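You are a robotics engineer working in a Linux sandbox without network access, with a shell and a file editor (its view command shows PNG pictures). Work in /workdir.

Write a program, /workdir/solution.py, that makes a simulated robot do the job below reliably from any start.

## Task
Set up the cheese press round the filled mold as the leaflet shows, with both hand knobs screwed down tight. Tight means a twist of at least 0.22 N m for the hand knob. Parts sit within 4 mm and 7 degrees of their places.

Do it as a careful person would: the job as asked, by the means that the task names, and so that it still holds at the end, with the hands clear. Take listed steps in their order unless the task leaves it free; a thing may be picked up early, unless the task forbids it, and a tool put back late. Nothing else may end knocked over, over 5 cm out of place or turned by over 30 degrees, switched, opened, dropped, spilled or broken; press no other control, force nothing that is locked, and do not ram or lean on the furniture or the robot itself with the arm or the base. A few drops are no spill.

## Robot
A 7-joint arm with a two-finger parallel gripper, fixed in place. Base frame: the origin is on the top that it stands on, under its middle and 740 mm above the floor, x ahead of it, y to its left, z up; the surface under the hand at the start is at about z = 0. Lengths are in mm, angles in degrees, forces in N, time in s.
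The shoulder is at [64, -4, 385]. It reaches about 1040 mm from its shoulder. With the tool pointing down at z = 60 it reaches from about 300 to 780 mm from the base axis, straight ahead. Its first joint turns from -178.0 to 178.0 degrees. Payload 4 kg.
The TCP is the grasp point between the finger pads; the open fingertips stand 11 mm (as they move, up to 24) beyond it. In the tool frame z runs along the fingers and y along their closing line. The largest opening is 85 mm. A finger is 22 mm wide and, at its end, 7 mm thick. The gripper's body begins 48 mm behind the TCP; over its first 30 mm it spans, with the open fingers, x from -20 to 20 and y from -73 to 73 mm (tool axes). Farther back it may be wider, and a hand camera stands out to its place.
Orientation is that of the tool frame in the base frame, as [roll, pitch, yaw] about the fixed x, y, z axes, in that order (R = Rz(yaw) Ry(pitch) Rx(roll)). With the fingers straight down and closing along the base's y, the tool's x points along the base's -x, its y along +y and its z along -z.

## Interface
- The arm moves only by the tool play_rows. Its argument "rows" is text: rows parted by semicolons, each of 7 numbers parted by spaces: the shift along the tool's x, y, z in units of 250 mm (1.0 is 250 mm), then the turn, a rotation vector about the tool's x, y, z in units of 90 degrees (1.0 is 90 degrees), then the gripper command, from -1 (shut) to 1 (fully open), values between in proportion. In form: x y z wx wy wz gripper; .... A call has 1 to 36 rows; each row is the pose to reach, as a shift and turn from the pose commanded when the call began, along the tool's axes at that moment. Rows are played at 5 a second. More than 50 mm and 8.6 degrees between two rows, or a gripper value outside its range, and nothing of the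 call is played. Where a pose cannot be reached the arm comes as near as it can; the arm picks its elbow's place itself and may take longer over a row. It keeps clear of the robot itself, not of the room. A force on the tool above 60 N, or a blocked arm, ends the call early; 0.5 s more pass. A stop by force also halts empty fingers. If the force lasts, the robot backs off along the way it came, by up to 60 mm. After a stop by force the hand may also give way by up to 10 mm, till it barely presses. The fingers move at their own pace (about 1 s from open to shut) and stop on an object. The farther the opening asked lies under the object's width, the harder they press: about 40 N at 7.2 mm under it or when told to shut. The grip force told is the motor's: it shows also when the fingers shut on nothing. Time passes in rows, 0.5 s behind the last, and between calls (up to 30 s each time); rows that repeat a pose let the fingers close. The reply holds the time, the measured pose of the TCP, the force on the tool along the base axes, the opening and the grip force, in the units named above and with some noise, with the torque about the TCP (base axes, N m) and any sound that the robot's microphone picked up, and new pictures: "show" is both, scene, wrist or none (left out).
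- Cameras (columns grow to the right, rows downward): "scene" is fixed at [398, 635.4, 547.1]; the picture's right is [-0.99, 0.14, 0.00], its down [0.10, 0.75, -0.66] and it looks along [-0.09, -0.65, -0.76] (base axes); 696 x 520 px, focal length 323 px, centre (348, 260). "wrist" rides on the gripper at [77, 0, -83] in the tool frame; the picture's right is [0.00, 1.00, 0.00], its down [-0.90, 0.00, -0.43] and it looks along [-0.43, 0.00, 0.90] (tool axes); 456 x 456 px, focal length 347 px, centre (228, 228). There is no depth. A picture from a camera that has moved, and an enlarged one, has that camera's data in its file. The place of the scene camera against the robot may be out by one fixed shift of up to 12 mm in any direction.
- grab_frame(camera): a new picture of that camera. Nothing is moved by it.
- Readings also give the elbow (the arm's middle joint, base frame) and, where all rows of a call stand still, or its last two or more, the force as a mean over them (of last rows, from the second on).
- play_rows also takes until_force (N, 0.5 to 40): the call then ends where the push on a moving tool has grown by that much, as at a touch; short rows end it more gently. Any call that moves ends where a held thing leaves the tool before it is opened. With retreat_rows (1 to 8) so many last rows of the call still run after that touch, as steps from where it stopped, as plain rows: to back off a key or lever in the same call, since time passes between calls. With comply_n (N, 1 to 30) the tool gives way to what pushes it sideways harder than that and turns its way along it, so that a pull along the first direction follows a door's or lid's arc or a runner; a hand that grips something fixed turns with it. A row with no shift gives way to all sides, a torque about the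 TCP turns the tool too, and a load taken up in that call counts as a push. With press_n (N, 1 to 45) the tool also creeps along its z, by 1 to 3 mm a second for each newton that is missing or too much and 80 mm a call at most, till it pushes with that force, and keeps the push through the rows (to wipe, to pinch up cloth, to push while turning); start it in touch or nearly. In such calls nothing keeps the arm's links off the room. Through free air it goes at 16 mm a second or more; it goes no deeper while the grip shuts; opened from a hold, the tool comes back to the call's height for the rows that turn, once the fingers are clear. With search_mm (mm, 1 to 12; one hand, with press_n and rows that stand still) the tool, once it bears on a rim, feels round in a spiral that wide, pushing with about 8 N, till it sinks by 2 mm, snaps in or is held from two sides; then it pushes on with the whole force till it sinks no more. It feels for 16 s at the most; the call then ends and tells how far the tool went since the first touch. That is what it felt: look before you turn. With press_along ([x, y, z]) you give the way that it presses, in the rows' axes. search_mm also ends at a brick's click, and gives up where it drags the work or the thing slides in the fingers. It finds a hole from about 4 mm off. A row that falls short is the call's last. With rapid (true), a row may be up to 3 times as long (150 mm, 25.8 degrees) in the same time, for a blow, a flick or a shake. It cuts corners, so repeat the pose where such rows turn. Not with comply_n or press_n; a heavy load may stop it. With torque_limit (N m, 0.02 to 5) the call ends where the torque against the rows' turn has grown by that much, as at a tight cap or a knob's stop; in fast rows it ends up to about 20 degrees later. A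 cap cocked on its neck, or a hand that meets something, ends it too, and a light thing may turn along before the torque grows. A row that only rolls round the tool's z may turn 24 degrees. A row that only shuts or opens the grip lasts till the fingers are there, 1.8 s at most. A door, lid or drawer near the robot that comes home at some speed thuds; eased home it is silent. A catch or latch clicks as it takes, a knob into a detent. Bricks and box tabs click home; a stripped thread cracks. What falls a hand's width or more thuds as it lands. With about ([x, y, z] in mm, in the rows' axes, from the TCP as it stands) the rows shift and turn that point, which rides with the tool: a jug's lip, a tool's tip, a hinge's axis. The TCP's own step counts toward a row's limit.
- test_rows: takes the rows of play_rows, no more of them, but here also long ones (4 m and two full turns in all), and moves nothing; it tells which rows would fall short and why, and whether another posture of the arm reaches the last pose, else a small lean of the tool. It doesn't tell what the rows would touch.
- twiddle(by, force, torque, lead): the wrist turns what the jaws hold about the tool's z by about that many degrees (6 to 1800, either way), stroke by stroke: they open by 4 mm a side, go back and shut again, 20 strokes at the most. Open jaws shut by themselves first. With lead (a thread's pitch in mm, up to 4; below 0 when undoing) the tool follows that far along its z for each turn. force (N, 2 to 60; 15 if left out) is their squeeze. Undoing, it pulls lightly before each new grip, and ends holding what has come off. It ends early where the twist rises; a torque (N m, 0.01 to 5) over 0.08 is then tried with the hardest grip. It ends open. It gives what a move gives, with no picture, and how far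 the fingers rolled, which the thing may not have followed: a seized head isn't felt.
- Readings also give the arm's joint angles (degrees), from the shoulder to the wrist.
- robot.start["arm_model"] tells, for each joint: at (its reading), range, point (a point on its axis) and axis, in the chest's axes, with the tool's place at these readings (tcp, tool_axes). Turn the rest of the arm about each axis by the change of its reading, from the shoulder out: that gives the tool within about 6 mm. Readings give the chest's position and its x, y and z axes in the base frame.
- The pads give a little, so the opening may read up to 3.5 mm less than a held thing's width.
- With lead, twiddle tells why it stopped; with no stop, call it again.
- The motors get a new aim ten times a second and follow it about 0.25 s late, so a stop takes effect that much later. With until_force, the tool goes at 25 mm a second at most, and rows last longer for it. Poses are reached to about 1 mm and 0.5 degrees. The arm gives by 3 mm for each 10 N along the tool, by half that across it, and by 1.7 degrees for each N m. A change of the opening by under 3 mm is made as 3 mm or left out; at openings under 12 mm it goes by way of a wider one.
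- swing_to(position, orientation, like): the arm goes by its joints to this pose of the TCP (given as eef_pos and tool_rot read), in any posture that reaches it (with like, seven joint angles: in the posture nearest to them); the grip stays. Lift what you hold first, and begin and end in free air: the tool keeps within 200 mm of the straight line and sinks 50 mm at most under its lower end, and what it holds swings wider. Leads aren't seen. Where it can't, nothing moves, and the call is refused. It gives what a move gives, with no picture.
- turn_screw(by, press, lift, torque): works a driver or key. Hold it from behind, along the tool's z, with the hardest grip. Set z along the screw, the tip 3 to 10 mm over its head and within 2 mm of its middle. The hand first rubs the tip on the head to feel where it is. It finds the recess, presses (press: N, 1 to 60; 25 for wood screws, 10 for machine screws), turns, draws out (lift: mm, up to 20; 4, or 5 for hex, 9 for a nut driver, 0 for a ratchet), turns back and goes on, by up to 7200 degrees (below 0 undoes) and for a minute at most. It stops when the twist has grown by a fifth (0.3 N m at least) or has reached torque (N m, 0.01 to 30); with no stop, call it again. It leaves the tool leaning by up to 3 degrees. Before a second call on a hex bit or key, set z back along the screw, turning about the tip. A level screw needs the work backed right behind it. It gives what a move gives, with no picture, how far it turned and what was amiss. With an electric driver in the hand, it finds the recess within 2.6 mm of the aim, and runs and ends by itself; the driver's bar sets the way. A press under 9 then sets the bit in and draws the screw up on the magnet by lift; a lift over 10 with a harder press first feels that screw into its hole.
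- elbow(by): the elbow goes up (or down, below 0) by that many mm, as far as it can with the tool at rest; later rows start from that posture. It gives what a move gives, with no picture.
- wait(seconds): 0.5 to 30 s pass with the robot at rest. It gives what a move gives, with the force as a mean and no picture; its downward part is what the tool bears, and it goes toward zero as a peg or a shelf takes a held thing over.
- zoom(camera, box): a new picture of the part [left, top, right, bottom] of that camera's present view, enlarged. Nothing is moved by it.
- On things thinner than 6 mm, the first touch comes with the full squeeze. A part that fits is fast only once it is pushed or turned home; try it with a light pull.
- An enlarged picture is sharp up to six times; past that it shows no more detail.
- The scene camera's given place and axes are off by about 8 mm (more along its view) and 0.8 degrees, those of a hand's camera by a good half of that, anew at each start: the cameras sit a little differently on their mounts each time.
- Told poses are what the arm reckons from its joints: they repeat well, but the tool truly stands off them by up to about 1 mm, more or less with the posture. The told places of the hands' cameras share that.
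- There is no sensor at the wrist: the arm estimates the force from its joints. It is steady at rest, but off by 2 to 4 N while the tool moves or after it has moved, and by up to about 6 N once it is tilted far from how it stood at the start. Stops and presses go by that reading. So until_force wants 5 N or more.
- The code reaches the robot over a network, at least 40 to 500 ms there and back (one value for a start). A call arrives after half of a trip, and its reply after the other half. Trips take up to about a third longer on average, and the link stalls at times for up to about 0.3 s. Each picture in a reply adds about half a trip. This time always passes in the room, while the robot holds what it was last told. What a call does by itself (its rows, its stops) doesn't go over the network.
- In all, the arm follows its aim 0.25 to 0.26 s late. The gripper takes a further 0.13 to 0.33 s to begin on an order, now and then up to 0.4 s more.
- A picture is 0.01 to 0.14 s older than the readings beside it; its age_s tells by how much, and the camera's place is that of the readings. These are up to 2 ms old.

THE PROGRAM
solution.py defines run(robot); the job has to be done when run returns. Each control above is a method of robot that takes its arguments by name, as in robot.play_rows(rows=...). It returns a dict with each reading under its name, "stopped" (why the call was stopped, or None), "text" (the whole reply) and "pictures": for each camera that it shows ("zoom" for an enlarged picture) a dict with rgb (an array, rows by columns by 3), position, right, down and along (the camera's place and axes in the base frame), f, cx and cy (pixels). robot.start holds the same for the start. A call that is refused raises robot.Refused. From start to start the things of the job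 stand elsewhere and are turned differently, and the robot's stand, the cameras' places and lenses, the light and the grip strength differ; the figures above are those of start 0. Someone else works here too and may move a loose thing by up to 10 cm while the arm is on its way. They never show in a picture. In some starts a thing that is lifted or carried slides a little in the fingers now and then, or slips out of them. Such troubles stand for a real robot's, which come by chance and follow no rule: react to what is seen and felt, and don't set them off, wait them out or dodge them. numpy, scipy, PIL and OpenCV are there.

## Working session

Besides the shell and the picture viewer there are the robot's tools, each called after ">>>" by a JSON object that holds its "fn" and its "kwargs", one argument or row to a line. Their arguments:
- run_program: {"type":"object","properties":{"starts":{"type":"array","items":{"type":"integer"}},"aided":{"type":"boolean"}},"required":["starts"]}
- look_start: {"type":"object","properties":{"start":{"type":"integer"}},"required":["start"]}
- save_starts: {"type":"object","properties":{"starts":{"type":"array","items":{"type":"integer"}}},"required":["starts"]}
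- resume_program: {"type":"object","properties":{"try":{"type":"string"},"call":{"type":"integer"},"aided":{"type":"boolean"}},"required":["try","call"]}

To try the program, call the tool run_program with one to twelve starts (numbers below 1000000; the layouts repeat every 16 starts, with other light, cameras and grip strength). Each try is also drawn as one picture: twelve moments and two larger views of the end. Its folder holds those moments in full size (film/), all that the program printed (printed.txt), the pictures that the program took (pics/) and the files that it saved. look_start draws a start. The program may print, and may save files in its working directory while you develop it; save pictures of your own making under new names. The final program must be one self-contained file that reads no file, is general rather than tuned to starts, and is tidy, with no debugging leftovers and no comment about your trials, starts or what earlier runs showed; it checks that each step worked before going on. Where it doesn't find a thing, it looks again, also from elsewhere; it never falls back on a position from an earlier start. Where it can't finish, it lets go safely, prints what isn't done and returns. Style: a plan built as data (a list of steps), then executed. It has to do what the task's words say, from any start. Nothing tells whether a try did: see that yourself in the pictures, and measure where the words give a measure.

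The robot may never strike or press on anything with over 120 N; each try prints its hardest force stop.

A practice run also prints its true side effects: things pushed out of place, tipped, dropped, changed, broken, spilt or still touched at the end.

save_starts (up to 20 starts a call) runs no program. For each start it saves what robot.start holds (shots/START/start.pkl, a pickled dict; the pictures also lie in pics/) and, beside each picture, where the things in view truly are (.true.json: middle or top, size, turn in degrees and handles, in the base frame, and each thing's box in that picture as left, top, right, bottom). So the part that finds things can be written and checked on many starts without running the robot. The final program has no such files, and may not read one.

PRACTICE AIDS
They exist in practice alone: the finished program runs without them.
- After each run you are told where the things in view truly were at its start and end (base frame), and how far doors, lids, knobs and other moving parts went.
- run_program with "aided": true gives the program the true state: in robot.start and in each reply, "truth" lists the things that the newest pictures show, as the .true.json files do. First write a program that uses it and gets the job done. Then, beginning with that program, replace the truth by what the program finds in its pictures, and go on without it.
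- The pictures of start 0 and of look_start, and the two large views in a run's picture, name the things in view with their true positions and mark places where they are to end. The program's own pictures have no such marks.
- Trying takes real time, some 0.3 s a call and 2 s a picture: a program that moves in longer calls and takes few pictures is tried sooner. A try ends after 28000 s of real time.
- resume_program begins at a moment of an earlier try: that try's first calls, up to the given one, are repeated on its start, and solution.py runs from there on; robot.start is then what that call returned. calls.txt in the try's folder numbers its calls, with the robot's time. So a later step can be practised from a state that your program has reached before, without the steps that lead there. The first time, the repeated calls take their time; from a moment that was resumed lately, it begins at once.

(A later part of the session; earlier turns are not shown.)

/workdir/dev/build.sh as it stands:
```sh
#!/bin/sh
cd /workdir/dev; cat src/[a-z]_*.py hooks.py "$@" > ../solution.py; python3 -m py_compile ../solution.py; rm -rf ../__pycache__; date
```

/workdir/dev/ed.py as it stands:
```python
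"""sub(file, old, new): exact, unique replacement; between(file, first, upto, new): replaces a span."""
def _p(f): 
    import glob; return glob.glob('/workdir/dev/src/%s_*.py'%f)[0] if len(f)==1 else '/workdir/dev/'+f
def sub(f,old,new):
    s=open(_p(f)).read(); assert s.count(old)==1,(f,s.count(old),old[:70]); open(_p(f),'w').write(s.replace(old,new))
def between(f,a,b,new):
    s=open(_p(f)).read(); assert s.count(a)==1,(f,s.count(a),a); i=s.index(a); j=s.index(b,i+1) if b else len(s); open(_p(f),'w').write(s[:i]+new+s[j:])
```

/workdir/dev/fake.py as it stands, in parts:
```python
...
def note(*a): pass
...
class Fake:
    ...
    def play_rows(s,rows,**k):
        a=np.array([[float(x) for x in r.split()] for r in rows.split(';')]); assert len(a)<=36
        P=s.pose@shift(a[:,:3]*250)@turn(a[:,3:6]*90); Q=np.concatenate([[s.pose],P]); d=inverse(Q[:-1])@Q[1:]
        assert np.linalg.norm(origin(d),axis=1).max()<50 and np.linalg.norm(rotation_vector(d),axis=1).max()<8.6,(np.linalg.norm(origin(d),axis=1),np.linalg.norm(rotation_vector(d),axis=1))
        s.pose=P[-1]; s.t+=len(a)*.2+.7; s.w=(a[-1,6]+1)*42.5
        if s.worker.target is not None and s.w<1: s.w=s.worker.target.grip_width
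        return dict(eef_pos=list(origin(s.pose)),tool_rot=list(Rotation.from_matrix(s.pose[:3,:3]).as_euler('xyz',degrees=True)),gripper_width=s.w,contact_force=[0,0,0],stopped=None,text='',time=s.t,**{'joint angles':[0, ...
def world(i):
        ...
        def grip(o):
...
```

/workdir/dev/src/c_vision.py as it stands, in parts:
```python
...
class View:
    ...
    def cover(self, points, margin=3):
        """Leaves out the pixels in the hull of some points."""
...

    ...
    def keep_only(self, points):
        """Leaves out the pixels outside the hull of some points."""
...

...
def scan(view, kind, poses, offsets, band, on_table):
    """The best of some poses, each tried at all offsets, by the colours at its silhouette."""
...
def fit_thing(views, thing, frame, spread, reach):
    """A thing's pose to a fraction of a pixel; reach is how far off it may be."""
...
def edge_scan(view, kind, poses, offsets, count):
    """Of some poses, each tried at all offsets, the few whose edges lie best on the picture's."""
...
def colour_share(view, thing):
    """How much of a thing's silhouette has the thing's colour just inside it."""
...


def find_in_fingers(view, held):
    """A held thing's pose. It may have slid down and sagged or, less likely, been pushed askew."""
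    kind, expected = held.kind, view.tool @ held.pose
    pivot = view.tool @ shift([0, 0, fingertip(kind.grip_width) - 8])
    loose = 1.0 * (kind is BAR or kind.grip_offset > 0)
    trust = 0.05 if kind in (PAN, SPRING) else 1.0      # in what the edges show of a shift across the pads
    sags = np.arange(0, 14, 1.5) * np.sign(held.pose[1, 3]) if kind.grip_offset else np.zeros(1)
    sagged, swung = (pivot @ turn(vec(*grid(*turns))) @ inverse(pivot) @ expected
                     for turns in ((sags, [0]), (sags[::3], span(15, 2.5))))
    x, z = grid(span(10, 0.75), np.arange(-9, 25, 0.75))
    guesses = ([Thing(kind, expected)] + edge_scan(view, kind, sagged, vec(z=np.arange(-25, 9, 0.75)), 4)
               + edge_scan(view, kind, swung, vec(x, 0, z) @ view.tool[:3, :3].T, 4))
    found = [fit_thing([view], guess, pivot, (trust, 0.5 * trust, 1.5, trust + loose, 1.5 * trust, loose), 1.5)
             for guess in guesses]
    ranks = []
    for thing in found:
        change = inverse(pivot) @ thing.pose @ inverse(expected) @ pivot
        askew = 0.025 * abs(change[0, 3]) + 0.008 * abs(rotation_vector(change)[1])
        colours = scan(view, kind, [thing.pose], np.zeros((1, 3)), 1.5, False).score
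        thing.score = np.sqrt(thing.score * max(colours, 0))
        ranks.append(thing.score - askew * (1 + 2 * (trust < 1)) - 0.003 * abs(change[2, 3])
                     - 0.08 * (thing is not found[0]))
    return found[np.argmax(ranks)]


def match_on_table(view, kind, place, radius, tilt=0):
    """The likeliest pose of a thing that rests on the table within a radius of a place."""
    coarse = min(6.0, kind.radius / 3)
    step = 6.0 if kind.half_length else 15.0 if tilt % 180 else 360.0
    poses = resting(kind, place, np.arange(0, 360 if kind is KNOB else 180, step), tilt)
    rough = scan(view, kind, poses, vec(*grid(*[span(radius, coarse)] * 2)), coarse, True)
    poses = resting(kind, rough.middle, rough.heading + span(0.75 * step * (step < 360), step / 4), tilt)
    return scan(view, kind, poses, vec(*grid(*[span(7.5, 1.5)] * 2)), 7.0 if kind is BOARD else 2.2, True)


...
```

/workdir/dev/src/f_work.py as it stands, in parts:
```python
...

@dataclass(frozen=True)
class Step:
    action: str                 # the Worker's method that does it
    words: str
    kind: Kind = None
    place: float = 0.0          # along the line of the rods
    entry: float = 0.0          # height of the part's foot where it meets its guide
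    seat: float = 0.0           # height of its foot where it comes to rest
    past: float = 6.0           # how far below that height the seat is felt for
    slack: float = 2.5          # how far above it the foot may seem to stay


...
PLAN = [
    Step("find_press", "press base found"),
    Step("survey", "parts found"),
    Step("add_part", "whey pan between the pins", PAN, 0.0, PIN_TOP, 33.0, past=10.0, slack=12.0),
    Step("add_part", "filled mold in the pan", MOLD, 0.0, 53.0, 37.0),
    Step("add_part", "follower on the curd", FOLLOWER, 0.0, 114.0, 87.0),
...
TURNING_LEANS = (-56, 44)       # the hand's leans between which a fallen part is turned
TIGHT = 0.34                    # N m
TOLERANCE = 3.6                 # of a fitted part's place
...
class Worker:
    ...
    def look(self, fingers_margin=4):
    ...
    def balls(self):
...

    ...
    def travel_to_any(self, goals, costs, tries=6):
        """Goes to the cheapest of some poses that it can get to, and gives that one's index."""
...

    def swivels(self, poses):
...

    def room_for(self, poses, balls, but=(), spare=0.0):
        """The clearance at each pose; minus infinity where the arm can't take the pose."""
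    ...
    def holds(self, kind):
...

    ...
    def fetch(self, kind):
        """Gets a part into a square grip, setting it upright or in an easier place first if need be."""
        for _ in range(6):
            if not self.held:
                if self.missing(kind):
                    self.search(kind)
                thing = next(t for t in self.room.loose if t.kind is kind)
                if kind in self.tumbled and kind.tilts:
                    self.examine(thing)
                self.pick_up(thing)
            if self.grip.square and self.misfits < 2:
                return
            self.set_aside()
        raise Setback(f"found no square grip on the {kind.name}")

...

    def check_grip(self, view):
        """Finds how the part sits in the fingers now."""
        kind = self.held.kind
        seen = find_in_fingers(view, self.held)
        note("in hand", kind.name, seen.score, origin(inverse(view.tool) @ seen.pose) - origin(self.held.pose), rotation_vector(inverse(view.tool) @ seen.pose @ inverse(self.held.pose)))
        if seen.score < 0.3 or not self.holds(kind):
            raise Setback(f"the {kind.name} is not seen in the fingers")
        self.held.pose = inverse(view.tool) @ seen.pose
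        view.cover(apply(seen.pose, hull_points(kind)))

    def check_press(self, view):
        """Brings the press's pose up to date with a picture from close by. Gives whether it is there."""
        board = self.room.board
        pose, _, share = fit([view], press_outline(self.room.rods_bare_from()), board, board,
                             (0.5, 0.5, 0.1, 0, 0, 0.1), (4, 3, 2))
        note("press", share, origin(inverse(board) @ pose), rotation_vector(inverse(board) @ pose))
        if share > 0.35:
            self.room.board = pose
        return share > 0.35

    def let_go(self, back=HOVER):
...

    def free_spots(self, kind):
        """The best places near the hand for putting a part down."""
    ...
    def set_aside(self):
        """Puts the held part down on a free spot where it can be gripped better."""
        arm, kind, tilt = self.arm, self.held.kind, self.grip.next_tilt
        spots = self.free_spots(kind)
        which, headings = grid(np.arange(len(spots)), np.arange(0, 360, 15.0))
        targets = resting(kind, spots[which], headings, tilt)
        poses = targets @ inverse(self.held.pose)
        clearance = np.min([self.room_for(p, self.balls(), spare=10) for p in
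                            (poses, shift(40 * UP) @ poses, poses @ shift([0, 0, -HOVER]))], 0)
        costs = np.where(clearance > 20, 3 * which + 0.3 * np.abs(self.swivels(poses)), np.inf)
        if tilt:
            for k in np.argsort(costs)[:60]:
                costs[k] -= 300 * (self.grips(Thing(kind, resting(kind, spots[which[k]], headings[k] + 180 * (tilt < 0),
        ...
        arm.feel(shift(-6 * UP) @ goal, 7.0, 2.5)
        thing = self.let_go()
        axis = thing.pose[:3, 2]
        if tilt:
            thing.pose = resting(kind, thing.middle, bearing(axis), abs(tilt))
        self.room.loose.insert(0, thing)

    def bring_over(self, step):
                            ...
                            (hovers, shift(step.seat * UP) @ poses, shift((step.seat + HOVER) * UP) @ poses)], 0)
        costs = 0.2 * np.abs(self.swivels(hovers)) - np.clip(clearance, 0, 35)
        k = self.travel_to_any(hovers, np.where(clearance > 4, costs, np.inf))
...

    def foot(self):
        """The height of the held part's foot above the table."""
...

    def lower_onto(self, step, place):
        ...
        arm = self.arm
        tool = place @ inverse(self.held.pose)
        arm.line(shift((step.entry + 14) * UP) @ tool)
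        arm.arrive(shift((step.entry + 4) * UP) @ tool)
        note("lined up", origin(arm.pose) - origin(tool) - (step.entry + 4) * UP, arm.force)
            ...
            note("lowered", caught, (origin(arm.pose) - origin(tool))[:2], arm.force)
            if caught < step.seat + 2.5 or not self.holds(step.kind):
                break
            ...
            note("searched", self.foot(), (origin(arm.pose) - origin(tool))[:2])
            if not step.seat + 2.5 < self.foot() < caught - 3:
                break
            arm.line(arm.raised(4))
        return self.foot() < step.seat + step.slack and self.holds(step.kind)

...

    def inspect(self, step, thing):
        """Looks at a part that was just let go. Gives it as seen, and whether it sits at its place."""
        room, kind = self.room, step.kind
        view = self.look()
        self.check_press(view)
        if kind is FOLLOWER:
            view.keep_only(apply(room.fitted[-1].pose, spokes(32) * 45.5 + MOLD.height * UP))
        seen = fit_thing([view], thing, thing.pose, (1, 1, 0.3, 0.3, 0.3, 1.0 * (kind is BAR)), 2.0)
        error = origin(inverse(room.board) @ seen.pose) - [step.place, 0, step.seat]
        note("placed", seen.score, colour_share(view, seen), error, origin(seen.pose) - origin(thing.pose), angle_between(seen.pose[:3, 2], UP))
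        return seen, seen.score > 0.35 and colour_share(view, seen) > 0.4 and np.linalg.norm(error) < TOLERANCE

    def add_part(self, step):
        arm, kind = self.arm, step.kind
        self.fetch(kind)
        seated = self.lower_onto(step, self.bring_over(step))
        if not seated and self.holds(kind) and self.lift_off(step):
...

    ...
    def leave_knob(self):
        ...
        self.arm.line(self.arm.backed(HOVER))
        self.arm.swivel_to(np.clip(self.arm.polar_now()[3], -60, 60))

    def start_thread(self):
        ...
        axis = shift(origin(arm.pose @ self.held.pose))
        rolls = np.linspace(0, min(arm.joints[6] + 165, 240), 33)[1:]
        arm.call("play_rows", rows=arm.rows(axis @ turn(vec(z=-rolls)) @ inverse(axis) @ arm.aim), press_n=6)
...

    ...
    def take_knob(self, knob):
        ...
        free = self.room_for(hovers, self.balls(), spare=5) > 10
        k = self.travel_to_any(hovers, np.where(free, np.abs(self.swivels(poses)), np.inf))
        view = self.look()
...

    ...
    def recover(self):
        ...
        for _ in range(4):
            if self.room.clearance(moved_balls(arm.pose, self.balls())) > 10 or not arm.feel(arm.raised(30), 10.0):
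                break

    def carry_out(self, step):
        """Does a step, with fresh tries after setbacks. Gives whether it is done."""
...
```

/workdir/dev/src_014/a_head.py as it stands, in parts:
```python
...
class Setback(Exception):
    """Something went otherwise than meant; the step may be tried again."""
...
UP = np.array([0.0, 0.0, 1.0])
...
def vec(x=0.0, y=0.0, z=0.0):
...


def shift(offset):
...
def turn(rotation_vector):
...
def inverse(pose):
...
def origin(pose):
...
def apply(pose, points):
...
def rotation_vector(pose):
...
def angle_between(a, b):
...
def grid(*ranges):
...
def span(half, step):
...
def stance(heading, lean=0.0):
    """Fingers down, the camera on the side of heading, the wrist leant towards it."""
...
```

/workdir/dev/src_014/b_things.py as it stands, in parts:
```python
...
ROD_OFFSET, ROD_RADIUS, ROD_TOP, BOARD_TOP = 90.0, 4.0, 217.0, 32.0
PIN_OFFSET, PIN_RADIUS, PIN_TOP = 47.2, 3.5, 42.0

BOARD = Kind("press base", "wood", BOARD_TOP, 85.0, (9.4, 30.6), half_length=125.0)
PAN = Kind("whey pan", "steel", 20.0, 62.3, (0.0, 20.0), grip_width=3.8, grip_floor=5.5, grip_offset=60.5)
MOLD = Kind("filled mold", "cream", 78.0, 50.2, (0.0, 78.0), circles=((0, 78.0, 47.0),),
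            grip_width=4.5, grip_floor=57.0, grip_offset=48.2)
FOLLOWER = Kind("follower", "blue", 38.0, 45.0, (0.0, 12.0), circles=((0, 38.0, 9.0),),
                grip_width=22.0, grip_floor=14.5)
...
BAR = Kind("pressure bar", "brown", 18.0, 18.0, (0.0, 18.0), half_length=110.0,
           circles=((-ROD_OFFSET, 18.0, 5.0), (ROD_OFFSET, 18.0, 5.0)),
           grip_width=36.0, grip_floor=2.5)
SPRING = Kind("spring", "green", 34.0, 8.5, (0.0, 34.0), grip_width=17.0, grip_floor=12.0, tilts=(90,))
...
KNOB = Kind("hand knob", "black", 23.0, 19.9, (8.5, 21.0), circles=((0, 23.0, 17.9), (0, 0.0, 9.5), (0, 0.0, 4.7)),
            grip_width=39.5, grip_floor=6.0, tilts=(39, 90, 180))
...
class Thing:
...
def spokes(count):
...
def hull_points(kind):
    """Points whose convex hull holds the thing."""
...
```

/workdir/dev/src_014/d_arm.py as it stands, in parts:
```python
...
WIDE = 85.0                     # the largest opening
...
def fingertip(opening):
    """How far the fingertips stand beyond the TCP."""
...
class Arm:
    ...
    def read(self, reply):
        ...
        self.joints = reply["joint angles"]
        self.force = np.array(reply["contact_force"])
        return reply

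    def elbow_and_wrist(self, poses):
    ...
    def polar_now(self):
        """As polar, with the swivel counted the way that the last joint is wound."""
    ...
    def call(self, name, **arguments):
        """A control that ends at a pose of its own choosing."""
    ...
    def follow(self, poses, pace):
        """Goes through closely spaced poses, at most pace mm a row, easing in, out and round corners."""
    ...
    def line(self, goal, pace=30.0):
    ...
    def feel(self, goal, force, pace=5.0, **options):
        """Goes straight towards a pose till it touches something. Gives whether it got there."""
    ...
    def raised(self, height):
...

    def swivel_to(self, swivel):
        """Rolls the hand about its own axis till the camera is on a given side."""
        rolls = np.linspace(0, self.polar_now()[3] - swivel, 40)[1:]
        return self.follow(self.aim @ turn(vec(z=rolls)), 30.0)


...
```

```bash
cd /workdir/dev && python3 - <<'EOF'
from ed import *
between('c','def find_in_fingers','def match_on_table','''def find_in_fingers(view, held):
    """A held thing's pose. It may have slid down and sagged or, less likely, been pushed askew."""
    kind, expected = held.kind, view.tool @ held.pose
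    pivot = view.tool @ shift([0, 0, fingertip(kind.grip_width) - 8])
    loose = 1.0 * (kind is BAR or kind.grip_offset > 0)
    plain = 1.0 * (kind is not SPRING)      # the ends of a coil are too uneven to show more than a slide
    sags = np.arange(0, 14, 1.5) * np.sign(held.pose[1, 3]) if kind.grip_offset else np.zeros(1)
    sagged, swung = (pivot @ turn(vec(*grid(*turns))) @ inverse(pivot) @ expected
                     for turns in ((sags, [0]), (sags[::3], span(15, 2.5))))
    guesses = [Thing(kind, expected)] + edge_scan(view, kind, sagged, vec(z=np.arange(-25, 9, 0.75)), 4)
    if plain:
        x, z = grid(span(10, 0.75), np.arange(-9, 25, 0.75))
        guesses += edge_scan(view, kind, swung, vec(x, 0, z) @ view.tool[:3, :3].T, 4)
    found = [fit_thing([view], guess, pivot, (plain, 0.5 * plain, 1.5, plain + loose, 1.5 * plain, loose), 1.5)
             for guess in guesses]
    ranks = []
    for thing in found:
        change = inverse(pivot) @ thing.pose @ inverse(expected) @ pivot
        colours = scan(view, kind, [thing.pose], np.zeros((1, 3)), 1.5, False).score
        thing.score = np.sqrt(thing.score * max(colours, 0))
        ranks.append(thing.score - 0.025 * abs(change[0, 3]) - 0.003 * abs(change[2, 3])
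                     - 0.008 * abs(rotation_vector(change)[1]) - 0.08 * (thing is not found[0]))
    return found[np.argmax(ranks)]


''')
sub('f','''    entry: float = 0.0          # height of the part's foot where it meets its guide
    seat: float = 0.0           # height of its foot where it comes to rest
    past: float = 6.0           # how far below that height the seat is felt for
    slack: float = 2.5          # how far above it the foot may seem to stay
''','''    entry: float = 0.0          # height of the part's foot from which it is lowered by touch
    seat: float = 0.0           # height of its foot where it comes to rest
    past: float = 6.0           # how far below that height the seat is felt for
    slack: float = SLACK        # how far above it the foot may seem to stay
''')
sub('f','''@dataclass(frozen=True)
class Step:''','''SLACK = 2.5


@dataclass(frozen=True)
class Step:''')
sub('f','PAN, 0.0, PIN_TOP, 33.0, past=10.0, slack=12.0),','PAN, 0.0, 60.0, 33.0, slack=22.0),')
sub('b','PIN_OFFSET, PIN_RADIUS, PIN_TOP = 47.2, 3.5, 42.0\n','')
between('f','    def check_grip(self, view):','    def check_press(','''    def check_grip(self, view):
        """Finds how the part sits in the fingers now. Too little of the pan is in view for that."""
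        kind = self.held.kind
        seen = Thing(kind, view.tool @ self.held.pose, 1.0) if kind is PAN else find_in_fingers(view, self.held)
        note("in hand", kind.name, seen.score, origin(inverse(view.tool) @ seen.pose) - origin(self.held.pose), rotation_vector(inverse(view.tool) @ seen.pose @ inverse(self.held.pose)))
        if seen.score < 0.3 or not self.holds(kind):
            raise Setback(f"the {kind.name} is not seen in the fingers")
        self.held.pose = inverse(view.tool) @ seen.pose
        view.cover(apply(seen.pose, hull_points(kind)))

''')
sub('f','''        tool = place @ inverse(self.held.pose)
        arm.line(shift((step.entry + 14)''','''        tool = place @ inverse(self.held.pose)
        down = step.seat + (SLACK if self.retakes else step.slack)
        arm.line(shift((step.entry + 14)''')
sub('f','if caught < step.seat + 2.5 or not','if caught < down or not')
sub('f','if not step.seat + 2.5 < self.foot() < caught - 3:','if not down < self.foot() < caught - 3:')
sub('f','return self.foot() < step.seat + step.slack and self.holds(step.kind)','return self.foot() < down and self.holds(step.kind)')
between('f','    def inspect(self','    def add_part','''    def inspect(self, step, thing):
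        """Looks at a part that was just let go. Gives it as seen, and whether it sits at its place."""
        room, kind = self.room, step.kind
        view = self.look()
        self.check_press(view)
        if kind is FOLLOWER:
            view.keep_only(apply(room.fitted[-1].pose, spokes(32) * 45.5 + MOLD.height * UP))
        place = origin(room.board @ shift([step.place, 0, step.seat]))
        poses = shift([[*origin(thing.pose)[:2], place[2]], place]) @ turn(vec(z=thing.heading))
        seen = max((fit_thing([view], Thing(kind, pose), pose, (1, 1, 0.3, 0.3, 0.3, 1.0 * (kind is BAR)), 2.0)
                    for pose in poses), key=lambda t: t.score)
        error = np.linalg.norm(origin(seen.pose) - place)
        note("placed", seen.score, colour_share(view, seen), origin(seen.pose) - place, origin(seen.pose) - origin(poses[0]), angle_between(seen.pose[:3, 2], UP))
        return seen, seen.score > 0.3 and colour_share(view, seen) > 0.4 and error < TOLERANCE

''')
sub('f','''        thing = self.let_go()
        thing.pose = shift([*origin(thing.pose)[:2], self.room.board[2, 3] + step.seat]) @ turn(vec(z=thing.heading))
        seen, in_place = self.inspect(step, thing)
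''','''        seen, in_place = self.inspect(step, self.let_go())
''')
# the wrist and the elbow
sub('d','''        self.force = np.array(reply["contact_force"])
''','''        self.elbow = np.array(reply["elbow"])
        self.force = np.array(reply["contact_force"])
''')
sub('d','''    def swivel_to(self, swivel):''','''    def raise_elbow(self):
        """Brings the elbow back up where it has swung out to one side."""
        gap = self.elbow_and_wrist(self.pose)[0] - self.elbow
        note("elbow", gap, self.joints)
        if np.linalg.norm(gap) > 80 and gap[2] > 8:
            self.call("elbow", by=float(gap[2]))
            note("elbow raised", self.elbow_and_wrist(self.pose)[0] - self.elbow, self.joints)

    def swivel_to(self, swivel):''')
sub('d','''        rolls = np.linspace(0, self.polar_now()[3] - swivel, 40)[1:]
        return self.follow(self.aim @ turn(vec(z=rolls)), 30.0)''','''        rolls = np.linspace(0, self.polar_now()[3] - swivel, 40)[1:]
        if abs(rolls[-1]) > 20:
            self.follow(self.aim @ turn(vec(z=rolls)), 30.0)''')
sub('f','''TIGHT = 0.34 ''','''WOUND_BACK = 60.0               # the swivel from which a knob is turned, far from the wrist's limit
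TIGHT = 0.34 ''')
sub('f','costs = 0.2 * np.abs(self.swivels(hovers)) - np.clip(clearance, 0, 35)','costs = 0.2 * np.abs(self.swivels(hovers) - WOUND_BACK * (kind is KNOB)) - np.clip(clearance, 0, 35)')
sub('f','''        for _ in range(6):
            upright = righting''','''        for _ in range(6):
            arm.swivel_to(WOUND_BACK)
            upright = righting''')
sub('f','''        self.arm.swivel_to(np.clip(self.arm.polar_now()[3], -60, 60))
''','''        self.arm.raise_elbow()
''')
sub('f','rolls = np.linspace(0, min(arm.joints[6] + 165, 240), 33)[1:]','rolls = np.linspace(0, 160, 23)[1:]')
sub('f','np.where(free, np.abs(self.swivels(poses)), np.inf))','np.where(free, np.abs(self.swivels(poses) - WOUND_BACK), np.inf))')
sub('f','''not arm.feel(arm.raised(30), 10.0):
                break
''','''not arm.feel(arm.raised(30), 10.0):
                break
        arm.raise_elbow()
''')
sub('fake.py',"stopped=None,text=''","elbow=[0,0,0],stopped=None,text=''")
EOF
grep -n "PIN_" src/*.py; sh build.sh; python3 t_hand.py 15 | grep -v pan | cut -c1-150; OMP_NUM_THREADS=1 python3 fake.py 9 2 | cut -c1-150
```

```text
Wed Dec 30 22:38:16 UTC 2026
(15, 48) 51 spring slid [ 0.94  0.01 -0.04] err [0.94 0.01 1.17] tilt 0 0.1 score 0.47
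(15, 49) 35 spring slid [-1.94 -0.46 -1.74] err [-1.94 -0.46 -0.48] tilt 0 0.2 score 0.39
(15, 49) 39 spring slid [-1.86 -0.08  0.45] err [-1.86 -0.08  0.5 ] tilt 0 0.1 score 0.40
(15, 50) 39 spring slid [ 1.06  0.08 -0.78] err [1.06 0.08 0.61] tilt 0 0.2 score 0.59
(15, 50) 42 spring slid [ 0.37 -0.08 -0.26] err [ 0.37 -0.08  0.97] tilt 0 0.2 score 0.59
(15, 50) 44 spring slid [ 1.9  -0.7  -2.62] err [ 1.9  -0.7  -1.79] tilt 1 0.1 score 0.60
(15, 51) 16 filled mold slid [1.69 1.75 1.81] err [ 1.6  -1.36  1.57] tilt 1 1.0 score 0.75
(15, 51) 42 spring slid [ 1.97 -0.3   0.36] err [ 1.97 -0.3   1.32] tilt 0 0.2 score 0.54
(15, 51) 44 spring slid [ 3.25 -0.1  -2.38] err [ 3.25 -0.1  -1.85] tilt 1 0.1 score 0.68
(15, 51) 62 hand knob slid [1.14 0.13 1.13] err [0.69 0.17 2.1 ] tilt 0 0.3 score 0.57
(15, 52) 40 spring slid [-2.65 -0.1   0.07] err [-2.65 -0.1   0.14] tilt 0 0.2 score 0.51
(15, 52) 44 spring slid [-0.51  0.08  0.22] err [-0.51  0.08  1.4 ] tilt 0 0.1 score 0.50
(15, 53) 47 hand knob slid [-0.4   0.39  0.7 ] err [-0.41  0.69  1.11] tilt 0 0.4 score 0.52
(15, 53) 50 hand knob slid [-0.55 -0.54  0.77] err [-0.67 -0.19  1.26] tilt 0 0.3 score 0.56
(15, 54) 18 filled mold slid [1.88 0.17 0.29] err [ 2.05  0.26 -0.64] tilt 0 0.7 score 1.01
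(15, 54) 40 spring slid [-0.16 -0.37  0.14] err [-0.16 -0.37  0.44] tilt 0 0.3 score 0.41
(15, 57) 51 hand knob slid [ 0.04  0.26 -0.51] err [-0.14  0.31 -0.53] tilt 0 1.1 score 0.57
(15, 61) 42 spring slid [-1.02 -1.41  0.46] err [-1.02 -1.41  0.42] tilt 0 0.1 score 0.38
(15, 61) 58 spring slid [-1.31 -0.24 -1.01] err [-1.29 -0.24  4.64] tilt 0 0.2 score 0.48
(15, 63) 37 spring slid [-1.   -0.18 -0.46] err [-1.   -0.18  0.25] tilt 0 0.1 score 0.55
(15, 63) 41 spring slid [-1.05  0.87 -0.74] err [-1.05  0.87 -0.01] tilt 0 0.1 score 0.50
(15, 63) 53 hand knob slid [-0.15  0.15  0.47] err [-0.09  0.33  0.62] tilt 0 0.5 score 0.58
(15, 63) 56 hand knob slid [ 0.52  0.02 -0.18] err [ 0.79  0.1  -0.39] tilt 0 1.4 score 0.57
filled mold 13 median [ 0.23 -0.38 -0.27  0.78] mad [0.53 0.21 0.37 0.05] min score 0.62
follower 12 median [ 0.46  0.13 -0.4   0.9 ] mad [0.51 0.18 0.6  0.03] min score 0.83
pusher block 18 median [ 0.54 -0.13 -0.13  0.98] mad [0.33 0.34 0.56 0.01] min score 0.81
pressure bar 13 median [ 0.22  0.04 -0.54  0.92] mad [0.27 0.37 0.51 0.01] min score 0.87
spring 29 median [-0.16 -0.1   0.5   0.63] mad [0.85 0.17 0.52 0.13] min score 0.38
thrust collar 25 median [0.41 0.06 0.17 0.97] mad [0.31 0.27 0.58 0.02] min score 0.91
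hand knob 26 median [-0.11  0.01  0.6   0.71] mad [0.47 0.33 0.67 0.13] min score 0.52
0.376707737877865
9 t339 cpu6 ['t0>0  block r163 lean20 sw3 d274']
2 t361 cpu6 ['t0>0  block r205 lean12 sw2 d272', 't0>0 spring r148 lean24 sw-40 d265']
```

```bash
cd /workdir/dev && python3 - <<'EOF'
from ed import *
sub('f','if seen.score < 0.3 or not self.holds(kind):','if seen.score < 0.2 or not self.holds(kind):')
EOF
cat > x_drop.py <<'EOF'

# ---- test: let parts fall from a leaning hand, once a step
_bo = Worker.bring_over; _dropped = set()
def _drop_first(self, step):
    rs = np.random.RandomState(int(abs(self.room.table[0, 3] * 1000)) % 100000 + PLAN.index(step))
    if step.kind.tilts and step not in _dropped and rs.rand() < (0.9 if step.kind is KNOB else 0.45):
        _dropped.add(step)
        spots = self.free_spots(step.kind)[:10]
        which, headings = grid(np.arange(len(spots)), np.arange(0, 360, 30.0))
        poses = shift(spots[which] + 105 * UP) @ stance(headings, 0 * headings + rs.choice([-55, -45, 40]))
        free = self.room_for(poses, self.balls(), spare=10) > 20
        self.travel_to_any(poses, np.where(free, which + rs.rand(len(which)) * 3, np.inf))
        self.arm.grip(WIDE)
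        raise Setback("TEST DROP")
    _dropped.add(step)
    return _bo(self, step)
Worker.bring_over = _drop_first
EOF
sh build.sh x_drop.py
```

```text
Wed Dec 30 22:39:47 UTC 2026
```

>>> {"fn": "run_program", "kwargs": {
  "starts": [57,64,67,69,71,74,76,78],
  "aided": true
}}

```text
start 57: the program ran to its end; ended at 1253 s after 491 calls; force stops 0; side effects: none; picture: runs/016_start57/film.png
truly, at the start (base frame, mm): whey pan middle [166.0, 364.0, 10.0], turned -22.0 degrees; filled cheese mold middle [351.0, 519.0, 39.0], turned 164.0 degrees; follower middle [360.0, -128.0, 19.0], turned -164.0 degrees; pusher block middle [220.0, 14.0, 23.0], turned -14.0 degrees; pressure bar middle [699.0, -53.0, 9.0], turned 153.0 degrees; press spring middle [499.0, -81.0, 17.0], turned -98.0 degrees; thrust collar middle [565.0, 147.0, 6.0], turned -27.0 degrees; press spring middle [491.0, 279.0, 17.0], turned 175.0 degrees; thrust collar middle [592.0, -151.0, 6.0], turned 123.0 degrees; hand knob middle [-65.0, 401.0, 12.0], turned -49.0 degrees; hand knob middle [437.0, 309.0, 12.0], turned 130.0 degrees; cheese press base middle [341.0, 168.0, 108.0], turned -45.0 degrees
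truly, at the end (base frame, mm): whey pan middle [341.0, 170.0, 43.0], turned -167.0 degrees; filled cheese mold middle [341.0, 170.0, 75.0], turned 66.0 degrees; follower middle [341.0, 169.0, 105.0], turned -126.0 degrees; pusher block middle [341.0, 170.0, 121.0], turned -170.0 degrees; pressure bar middle [341.0, 168.0, 153.0], turned 135.0 degrees; press spring middle [278.0, 231.0, 180.0], turned -45.0 degrees; thrust collar middle [278.0, 231.0, 202.0], turned -45.0 degrees; press spring middle [403.0, 104.0, 179.0], turned -177.0 degrees; thrust collar middle [405.0, 105.0, 201.0], turned 151.0 degrees; hand knob middle [404.0, 105.0, 218.0], turned 52.0 degrees; hand knob middle [277.0, 232.0, 219.0], turned -23.0 degrees; cheese press base middle [341.0, 168.0, 108.0], turned -45.0 degrees
The cheese press is set up and both hand knobs are tight.

start 64: the program ran to its end; ended at 1335 s after 570 calls; force stops 0; side effects: none; picture: runs/016_start64/film.png
truly, at the start (base frame, mm): whey pan middle [131.0, 309.0, 10.0], turned 7.0 degrees; filled cheese mold middle [-65.0, 380.0, 39.0], turned -105.0 degrees; follower middle [464.0, 148.0, 19.0], turned 159.0 degrees; pusher block middle [691.0, 122.0, 23.0], turned -43.0 degrees; pressure bar middle [712.0, 418.0, 9.0], turned -166.0 degrees; press spring middle [569.0, 490.0, 17.0], turned 154.0 degrees; thrust collar middle [435.0, 481.0, 6.0], turned -13.0 degrees; press spring middle [548.0, 62.0, 17.0], turned -52.0 degrees; thrust collar middle [627.0, 211.0, 6.0], turned -150.0 degrees; hand knob middle [193.0, 568.0, 12.0], turned -84.0 degrees; hand knob middle [282.0, 541.0, 12.0], turned 30.0 degrees; cheese press base middle [372.0, 360.0, 108.0], turned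 0.0 degrees
truly, at the end (base frame, mm): whey pan middle [372.0, 359.0, 42.0], turned -56.0 degrees; filled cheese mold middle [372.0, 360.0, 75.0], turned 150.0 degrees; follower middle [373.0, 361.0, 105.0], turned -179.0 degrees; pusher block middle [373.0, 361.0, 121.0], turned 0.0 degrees; pressure bar middle [372.0, 361.0, 153.0], turned 180.0 degrees; press spring middle [462.0, 361.0, 179.0], turned -136.0 degrees; thrust collar middle [463.0, 360.0, 202.0], turned -53.0 degrees; press spring middle [282.0, 360.0, 179.0], turned -12.0 degrees; hand knob middle [462.0, 360.0, 219.0], turned 59.0 degrees; hand knob middle [282.0, 360.0, 219.0], turned -27.0 degrees; cheese press base middle [372.0, 360.0, 108.0], turned 0.0 degrees
The cheese press is set up and both hand knobs are tight.

start 67: the program ran to its end; ended at 602 s after 336 calls; force stops 0; side effects: none; picture: runs/016_start67/film.png
truly, at the start (base frame, mm): whey pan middle [229.0, 255.0, 10.0], turned -103.0 degrees; filled cheese mold middle [490.0, 306.0, 39.0], turned 81.0 degrees; follower middle [103.0, -254.0, 19.0], turned -109.0 degrees; pusher block middle [295.0, -182.0, 23.0], turned 127.0 degrees; pressure bar middle [422.0, -319.0, 9.0], turned 65.0 degrees; press spring middle [492.0, -61.0, 17.0], turned -133.0 degrees; thrust collar middle [219.0, -232.0, 6.0], turned 130.0 degrees; press spring middle [554.0, -165.0, 17.0], turned 99.0 degrees; thrust collar middle [276.0, -275.0, 6.0], turned -34.0 degrees; hand knob middle [353.0, 304.0, 12.0], turned -120.0 degrees; hand knob middle [296.0, 417.0, 12.0], turned 84.0 degrees; cheese press base middle [360.0, 28.0, 108.0], turned -90.0 degrees; cheese press leaflet middle [690.0, -289.0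, 133.0], turned -89.0 degrees
truly, at the end (base frame, mm): whey pan middle [361.0, 28.0, 43.0], turned 92.0 degrees; filled cheese mold middle [360.0, 30.0, 76.0], turned 130.0 degrees; follower middle [361.0, 29.0, 106.0], turned 4.0 degrees; pusher block middle [362.0, 30.0, 122.0], turned -150.0 degrees; pressure bar middle [360.0, 28.0, 154.0], turned -90.0 degrees; press spring middle [492.0, -61.0, 17.0], turned -133.0 degrees; thrust collar middle [219.0, -232.0, 6.0], turned 130.0 degrees; press spring middle [359.0, 119.0, 180.0], turned -81.0 degrees; thrust collar middle [276.0, -275.0, 6.0], turned -34.0 degrees; hand knob middle [353.0, 304.0, 12.0], turned -120.0 degrees; hand knob middle [296.0, 417.0, 12.0], turned 84.0 degrees; cheese press base middle [360.0, 28.0, 108.0], turned -90.0 degrees; cheese press leaflet middle [690.0, -289.0, 133.0], turned -89.0 degrees
Not done: spring on the second rod; thrust collar on the first rod; thrust collar on the second rod; hand knob screwed onto the first rod; hand knob screwed onto the second rod; both hand knobs tight.

start 69: the program ran to its end; ended at 563 s after 922 calls; force stops 0; side effects: none; picture: runs/016_start69/film.png
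truly, at the start (base frame, mm): whey pan middle [214.0, 275.0, 10.0], turned -61.0 degrees; filled cheese mold middle [583.0, 56.0, 39.0], turned 25.0 degrees; follower middle [167.0, -230.0, 19.0], turned 151.0 degrees; pusher block middle [331.0, -197.0, 23.0], turned 64.0 degrees; pressure bar middle [470.0, -304.0, 9.0], turned -91.0 degrees; press spring middle [401.0, -177.0, 17.0], turned -105.0 degrees; thrust collar middle [396.0, -281.0, 6.0], turned 156.0 degrees; press spring middle [329.0, -270.0, 17.0], turned -121.0 degrees; thrust collar middle [529.0, -87.0, 6.0], turned 42.0 degrees; hand knob middle [351.0, 434.0, 12.0], turned 168.0 degrees; hand knob middle [440.0, 407.0, 12.0], turned -150.0 degrees; cheese press base middle [360.0, 28.0, 108.0], turned -90.0 degrees
truly, at the end (base frame, mm): whey pan middle [361.0, 30.0, 43.0], turned -31.0 degrees; filled cheese mold middle [361.0, 28.0, 76.0], turned 100.0 degrees; follower middle [362.0, 28.0, 106.0], turned -111.0 degrees; pusher block middle [363.0, 28.0, 122.0], turned -156.0 degrees; pressure bar middle [361.0, 28.0, 154.0], turned 90.0 degrees; press spring middle [360.0, 118.0, 180.0], turned -58.0 degrees; thrust collar middle [361.0, -62.0, 202.0], turned -13.0 degrees; press spring middle [359.0, -61.0, 180.0], turned -89.0 degrees; thrust collar middle [361.0, 118.0, 203.0], turned 89.0 degrees; hand knob middle [548.0, 276.0, 12.0], turned 136.0 degrees; cheese press base middle [360.0, 28.0, 108.0], turned -90.0 degrees
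Not done: hand knob screwed onto the first rod; hand knob screwed onto the second rod; both hand knobs tight.

start 71: the program ran to its end; ended at 755 s after 901 calls; force stops 0; side effects: none; picture: runs/016_start71/film.png
truly, at the start (base frame, mm): whey pan middle [127.0, 385.0, 10.0], turned -143.0 degrees; filled cheese mold middle [338.0, 446.0, 39.0], turned -137.0 degrees; follower middle [368.0, -225.0, 19.0], turned 175.0 degrees; pusher block middle [714.0, -204.0, 23.0], turned -123.0 degrees; pressure bar middle [684.0, -20.0, 9.0], turned 177.0 degrees; press spring middle [563.0, 231.0, 17.0], turned -145.0 degrees; thrust collar middle [567.0, -95.0, 6.0], turned -136.0 degrees; press spring middle [561.0, 26.0, 17.0], turned -62.0 degrees; thrust collar middle [780.0, -125.0, 6.0], turned -78.0 degrees; hand knob middle [346.0, 295.0, 12.0], turned -130.0 degrees; hand knob middle [459.0, 305.0, 12.0], turned -151.0 degrees; cheese press base middle [412.0, 98.0, 108.0], turned -45.0 degrees; cheese press leaflet middle [853.0, 114.0, 133.0], turned -45.0 degrees
truly, at the end (base frame, mm): 
Not done: thrust collar on the second rod; hand knob screwed onto the first rod; hand knob screwed onto the second rod; both hand knobs tight.

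start 74: the program ran to its end; ended at 992 s after 397 calls; force stops 0; side effects: none; picture: runs/016_start74/film.png
truly, at the start (base frame, mm): whey pan middle [172.0, -306.0, 10.0], turned 14.0 degrees; filled cheese mold middle [576.0, -181.0, 39.0], turned 167.0 degrees; follower middle [197.0, -473.0, 19.0], turned -13.0 degrees; pusher block middle [167.0, -661.0, 23.0], turned 10.0 degrees; pressure bar middle [407.0, -607.0, 9.0], turned -53.0 degrees; press spring middle [420.0, -421.0, 17.0], turned 133.0 degrees; thrust collar middle [310.0, -429.0, 6.0], turned -91.0 degrees; press spring middle [431.0, -463.0, 17.0], turned -158.0 degrees; thrust collar middle [290.0, -513.0, 6.0], turned -60.0 degrees; hand knob middle [311.0, -53.0, 12.0], turned 19.0 degrees; hand knob middle [315.0, 181.0, 12.0], turned 47.0 degrees; cheese press base middle [360.0, -222.0, 108.0], turned -90.0 degrees
truly, at the end (base frame, mm): whey pan middle [361.0, -222.0, 43.0], turned -31.0 degrees; filled cheese mold middle [361.0, -222.0, 76.0], turned 107.0 degrees; follower middle [361.0, -223.0, 106.0], turned 32.0 degrees; pusher block middle [362.0, -222.0, 122.0], turned 48.0 degrees; pressure bar middle [361.0, -222.0, 154.0], turned -90.0 degrees; press spring middle [360.0, -312.0, 180.0], turned 136.0 degrees; thrust collar middle [360.0, -311.0, 202.0], turned -107.0 degrees; press spring middle [360.0, -133.0, 180.0], turned -136.0 degrees; thrust collar middle [360.0, -131.0, 203.0], turned -21.0 degrees; hand knob middle [386.0, -74.0, 12.0], turned 101.0 degrees; hand knob middle [360.0, -132.0, 220.0], turned -36.0 degrees; cheese press base middle [360.0, -222.0, 108.0], turned -90.0 degrees
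Not done: hand knob screwed onto the second rod; both hand knobs tight.

start 76: the program ran to its end; ended at 997 s after 567 calls; force stops 0; side effects: none; picture: runs/016_start76/film.png
truly, at the start (base frame, mm): whey pan middle [55.0, 340.0, 10.0], turned -78.0 degrees; filled cheese mold middle [315.0, 444.0, 39.0], turned -34.0 degrees; follower middle [508.0, 83.0, 19.0], turned 106.0 degrees; pusher block middle [393.0, -8.0, 23.0], turned -149.0 degrees; pressure bar middle [681.0, -95.0, 9.0], turned 153.0 degrees; press spring middle [666.0, 47.0, 17.0], turned 68.0 degrees; thrust collar middle [502.0, -49.0, 6.0], turned -120.0 degrees; press spring middle [581.0, 181.0, 17.0], turned 42.0 degrees; thrust collar middle [347.0, -169.0, 6.0], turned 130.0 degrees; hand knob middle [-43.0, 456.0, 12.0], turned 77.0 degrees; hand knob middle [160.0, 528.0, 12.0], turned 139.0 degrees; cheese press leaflet middle [741.0, 217.0, 133.0], turned -45.0 degrees; cheese press base middle [305.0, 204.0, 108.0], turned -45.0 degrees
truly, at the end (base frame, mm): whey pan middle [305.0, 204.0, 43.0], turned 133.0 degrees; filled cheese mold middle [307.0, 204.0, 76.0], turned -131.0 degrees; follower middle [306.0, 204.0, 106.0], turned 114.0 degrees; pusher block middle [306.0, 204.0, 122.0], turned -60.0 degrees; pressure bar middle [305.0, 204.0, 154.0], turned 135.0 degrees; press spring middle [242.0, 268.0, 180.0], turned 124.0 degrees; thrust collar middle [242.0, 268.0, 202.0], turned -51.0 degrees; press spring middle [369.0, 140.0, 180.0], turned 96.0 degrees; thrust collar middle [369.0, 140.0, 203.0], turned 128.0 degrees; hand knob middle [-117.0, 451.0, 20.0], turned 52.0 degrees; hand knob middle [242.0, 267.0, 220.0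], turned 95.0 degrees
Not done: hand knob screwed onto the second rod; both hand knobs tight.

start 78: the program ran to its end; ended at 1494 s after 658 calls; force stops 0; side effects: none; picture: runs/016_start78/film.png
truly, at the start (base frame, mm): whey pan middle [227.0, 532.0, 10.0], turned 52.0 degrees; filled cheese mold middle [396.0, 507.0, 39.0], turned 13.0 degrees; follower middle [470.0, 91.0, 19.0], turned -122.0 degrees; pusher block middle [731.0, 239.0, 23.0], turned -135.0 degrees; pressure bar middle [621.0, 442.0, 9.0], turned -178.0 degrees; press spring middle [578.0, 310.0, 17.0], turned -21.0 degrees; thrust collar middle [659.0, 98.0, 6.0], turned 92.0 degrees; press spring middle [841.0, 264.0, 17.0], turned 172.0 degrees; thrust collar middle [687.0, 49.0, 6.0], turned 75.0 degrees; hand knob middle [22.0, 234.0, 12.0], turned -151.0 degrees; hand knob middle [60.0, 380.0, 12.0], turned 55.0 degrees; cheese press base middle [422.0, 310.0, 108.0], turned 0.0 degrees
truly, at the end (base frame, mm): whey pan middle [423.0, 309.0, 43.0], turned 2.0 degrees; filled cheese mold middle [422.0, 311.0, 76.0], turned -32.0 degrees; follower middle [421.0, 310.0, 106.0], turned -92.0 degrees; pusher block middle [421.0, 310.0, 122.0], turned -165.0 degrees; pressure bar middle [422.0, 310.0, 154.0], turned -180.0 degrees; press spring middle [512.0, 311.0, 180.0], turned -57.0 degrees; thrust collar middle [332.0, 311.0, 202.0], turned 151.0 degrees; press spring middle [333.0, 310.0, 180.0], turned -171.0 degrees; thrust collar middle [512.0, 310.0, 202.0], turned 99.0 degrees; hand knob middle [332.0, 310.0, 220.0], turned 101.0 degrees; hand knob middle [181.0, 469.0, 12.0], turned 66.0 degrees; cheese press base middle [422.0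, 310.0, 108.0], turned 0.0 degrees
Not done: hand knob screwed onto the second rod; both hand knobs tight.
```

```bash
cd /workdir/runs && for s in 67 69 71 74; do echo "== $s"; grep -E "SETBACK|LOST|REFUSED|CRASH|rests|gripped.*False|   ! \['stopped" 016_start$s/notes.log | tr -s ' ' | cut -c1-150 | uniq -f3 | head -36; done
```

```text
== 67
[199 c110 p27] ! ['stopped in row 16: the held thing left the tool; the commanded pose is now the measured one']
[199 c110 p27] SETBACK the way was cut short
[200 c111 p27] LOST pressure bar [ 438.25 -154.65 130.97]
[262 c144 p34] SETBACK TEST DROP
[264 c145 p34] LOST spring [ 470.59 -232.54 76.57]
[282 c155 p37] rests [(0, 0.48), (0, 0.5), (90, 0.81), (90, 0.82)]
[294 c163 p39] gripped spring 18.0 False 0
[322 c177 p42] rests [(0, 0.9), (0, 0.9), (90, 0.35), (90, 0.35)]
[364 c200 p48] rests [(0, 0.9), (0, 0.9), (90, 0.36), (90, 0.35)]
[376 c207 p50] SETBACK the spring is not between the fingers
[388 c214 p52] rests [(0, 0.88), (0, 0.88), (90, 0.35), (90, 0.36)]
[400 c221 p54] SETBACK the spring is not between the fingers
[413 c228 p56] rests [(0, 0.9), (0, 0.9), (90, 0.35), (90, 0.36)]
[425 c235 p58] SETBACK the spring is not between the fingers
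[437 c242 p60] rests [(0, 0.9), (0, 0.9), (90, 0.39), (90, 0.36)]
[449 c249 p62] SETBACK the spring is not between the fingers
[463 c257 p64] rests [(0, 0.88), (0, 0.88), (90, 0.35), (90, 0.35)]
[475 c264 p66] SETBACK the spring is not between the fingers
[487 c271 p68] rests [(0, 0.9), (0, 0.9), (90, 0.35), (90, 0.36)]
[500 c278 p70] SETBACK the spring is not between the fingers
[512 c285 p72] rests [(0, 0.9), (0, 0.9), (90, 0.35), (90, 0.36)]
[524 c292 p74] SETBACK the spring is not between the fingers
[536 c299 p76] rests [(0, 0.9), (0, 0.9), (90, 0.35), (90, 0.35)]
[548 c306 p78] SETBACK the spring is not between the fingers
[560 c313 p80] rests [(0, 0.89), (0, 0.89), (90, 0.35), (90, 0.37)]
[572 c320 p82] SETBACK the spring is not between the fingers
[585 c327 p84] rests [(0, 0.89), (0, 0.89), (90, 0.35), (90, 0.36)]
[597 c334 p86] SETBACK the spring is not between the fingers
== 69
[144 c87 p22] SETBACK TEST DROP
[146 c88 p22] LOST pusher block [ 310.15 -371.74 75.78]
[168 c99 p25] rests [(0, 0.97), (0, 0.97), (90, 0.47), (90, 0.47)]
[313 c183 p43] SETBACK TEST DROP
[315 c184 p43] LOST thrust collar [ 421.24 -291.62 90.32]
[343 c235 p46] rests [(0, 0.91), (0, 0.9), (90, 0.57), (90, 0.53)]
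[386 c308 p52] rests [(0, 0.92), (0, 0.92), (90, 0.55), (90, 0.54)]
[432 c337 p58] SETBACK TEST DROP
[434 c338 p58] LOST hand knob [489.03 372.48 83.39]
[446 c406 p60] SETBACK found no way there
== 71
[125 c73 p19] ! ['stopped in row 9: the held thing left the tool; the commanded pose is now the measured one']
[125 c73 p19] SETBACK the way was cut short
[127 c74 p19] LOST follower [ 414.64 -121.44 80.05]
[184 c108 p26] SETBACK TEST DROP
[186 c109 p26] LOST pusher block [ 652.48 -236.38 72.58]
[204 c119 p29] rests [(0, 0.97), (0, 0.97), (90, 0.45), (90, 0.39)]
[290 c166 p39] SETBACK TEST DROP
[292 c167 p39] LOST spring [553.55 267.53 84.33]
[313 c178 p42] rests [(0, 0.3), (0, 0.45), (90, 0.79), (90, 0.76)]
[324 c185 p44] gripped spring 18.0 False 0
[352 c199 p47] rests [(0, 0.9), (0, 0.9), (90, 0.35), (90, 0.35)]
[397 c225 p53] rests [(0, 0.88), (0, 0.88), (90, 0.37), (90, 0.51)]
[416 c236 p55] SETBACK TEST DROP
[418 c237 p55] LOST spring [637.94 -44.91 83.78]
[440 c248 p58] rests [(0, 0.29), (0, 0.22), (90, 0.81), (90, 0.81)]
[454 c255 p60] gripped spring 18.0 False 0
[484 c269 p63] rests [(0, 0.89), (0, 0.89), (90, 0.35), (90, 0.36)]
[567 c316 p73] SETBACK TEST DROP
[568 c317 p73] LOST thrust collar [568.51 -91.02 86.64]
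[581 c385 p75] SETBACK found no way there
== 74
[379 c178 p43] SETBACK TEST DROP
[381 c179 p43] LOST thrust collar [ 335.97 -453.37 86.44]
[406 c190 p46] rests [(0, 0.94), (0, 0.94), (90, 0.52), (90, 0.51)]
[470 c218 p52] SETBACK TEST DROP
[472 c219 p52] LOST hand knob [400.59 -2.52 85.18]
[499 c230 p55] rests [(0, 0.91), (0, 0.9), (39, 0.58), (39, 0.63), (90, 0.65), (90, 0.65), (180, 0.56), (180, 0.5)]
[705 c265 p60] rests [(0, 0.54), (0, 0.59), (39, 0.35), (39, 0.41), (90, 0.34), (90, 0.48), (180, 0.83), (180, 0.83)]
[712 c268 p61] SETBACK the hand knob is not where it was
[735 c279 p64] rests [(0, 0.5), (0, 0.57), (39, 0.44), (39, 0.39), (90, 0.32), (90, 0.45), (180, 0.81), (180, 0.81)]
[742 c282 p65] SETBACK the hand knob is not where it was
[765 c293 p68] rests [(0, 0.49), (0, 0.61), (39, 0.49), (39, 0.54), (90, 0.39), (90, 0.46), (180, 0.84), (180, 0.83)]
[772 c296 p69] SETBACK the hand knob is not where it was
[795 c307 p72] rests [(0, 0.51), (0, 0.58), (39, 0.41), (39, 0.41), (90, 0.45), (90, 0.5), (180, 0.84), (180, 0.84)]
[802 c310 p73] SETBACK the hand knob is not where it was
[825 c321 p76] rests [(0, 0.48), (0, 0.59), (39, 0.52), (39, 0.38), (90, 0.31), (90, 0.49), (180, 0.83), (180, 0.83)]
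[832 c324 p77] SETBACK the hand knob is not where it was
[854 c335 p80] rests [(0, 0.48), (0, 0.57), (39, 0.4), (39, 0.5), (90, 0.41), (90, 0.48), (180, 0.82), (180, 0.81)]
[861 c338 p81] SETBACK the hand knob is not where it was
[884 c349 p84] rests [(0, 0.5), (0, 0.6), (39, 0.38), (39, 0.53), (90, 0.42), (90, 0.5), (180, 0.84), (180, 0.84)]
[891 c352 p85] SETBACK the hand knob is not where it was
[914 c363 p88] rests [(0, 0.5), (0, 0.61), (39, 0.46), (39, 0.38), (90, 0.37), (90, 0.44), (180, 0.82), (180, 0.82)]
[922 c366 p89] SETBACK the hand knob is not where it was
[945 c377 p92] rests [(0, 0.47), (0, 0.63), (39, 0.38), (39, 0.55), (90, 0.34), (90, 0.47), (180, 0.84), (180, 0.84)]
[952 c380 p93] SETBACK the hand knob is not where it was
[975 c391 p96] rests [(0, 0.5), (0, 0.57), (39, 0.57), (39, 0.47), (90, 0.35), (90, 0.52), (180, 0.83), (180, 0.83)]
[982 c394 p97] SETBACK the hand knob is not where it was
```

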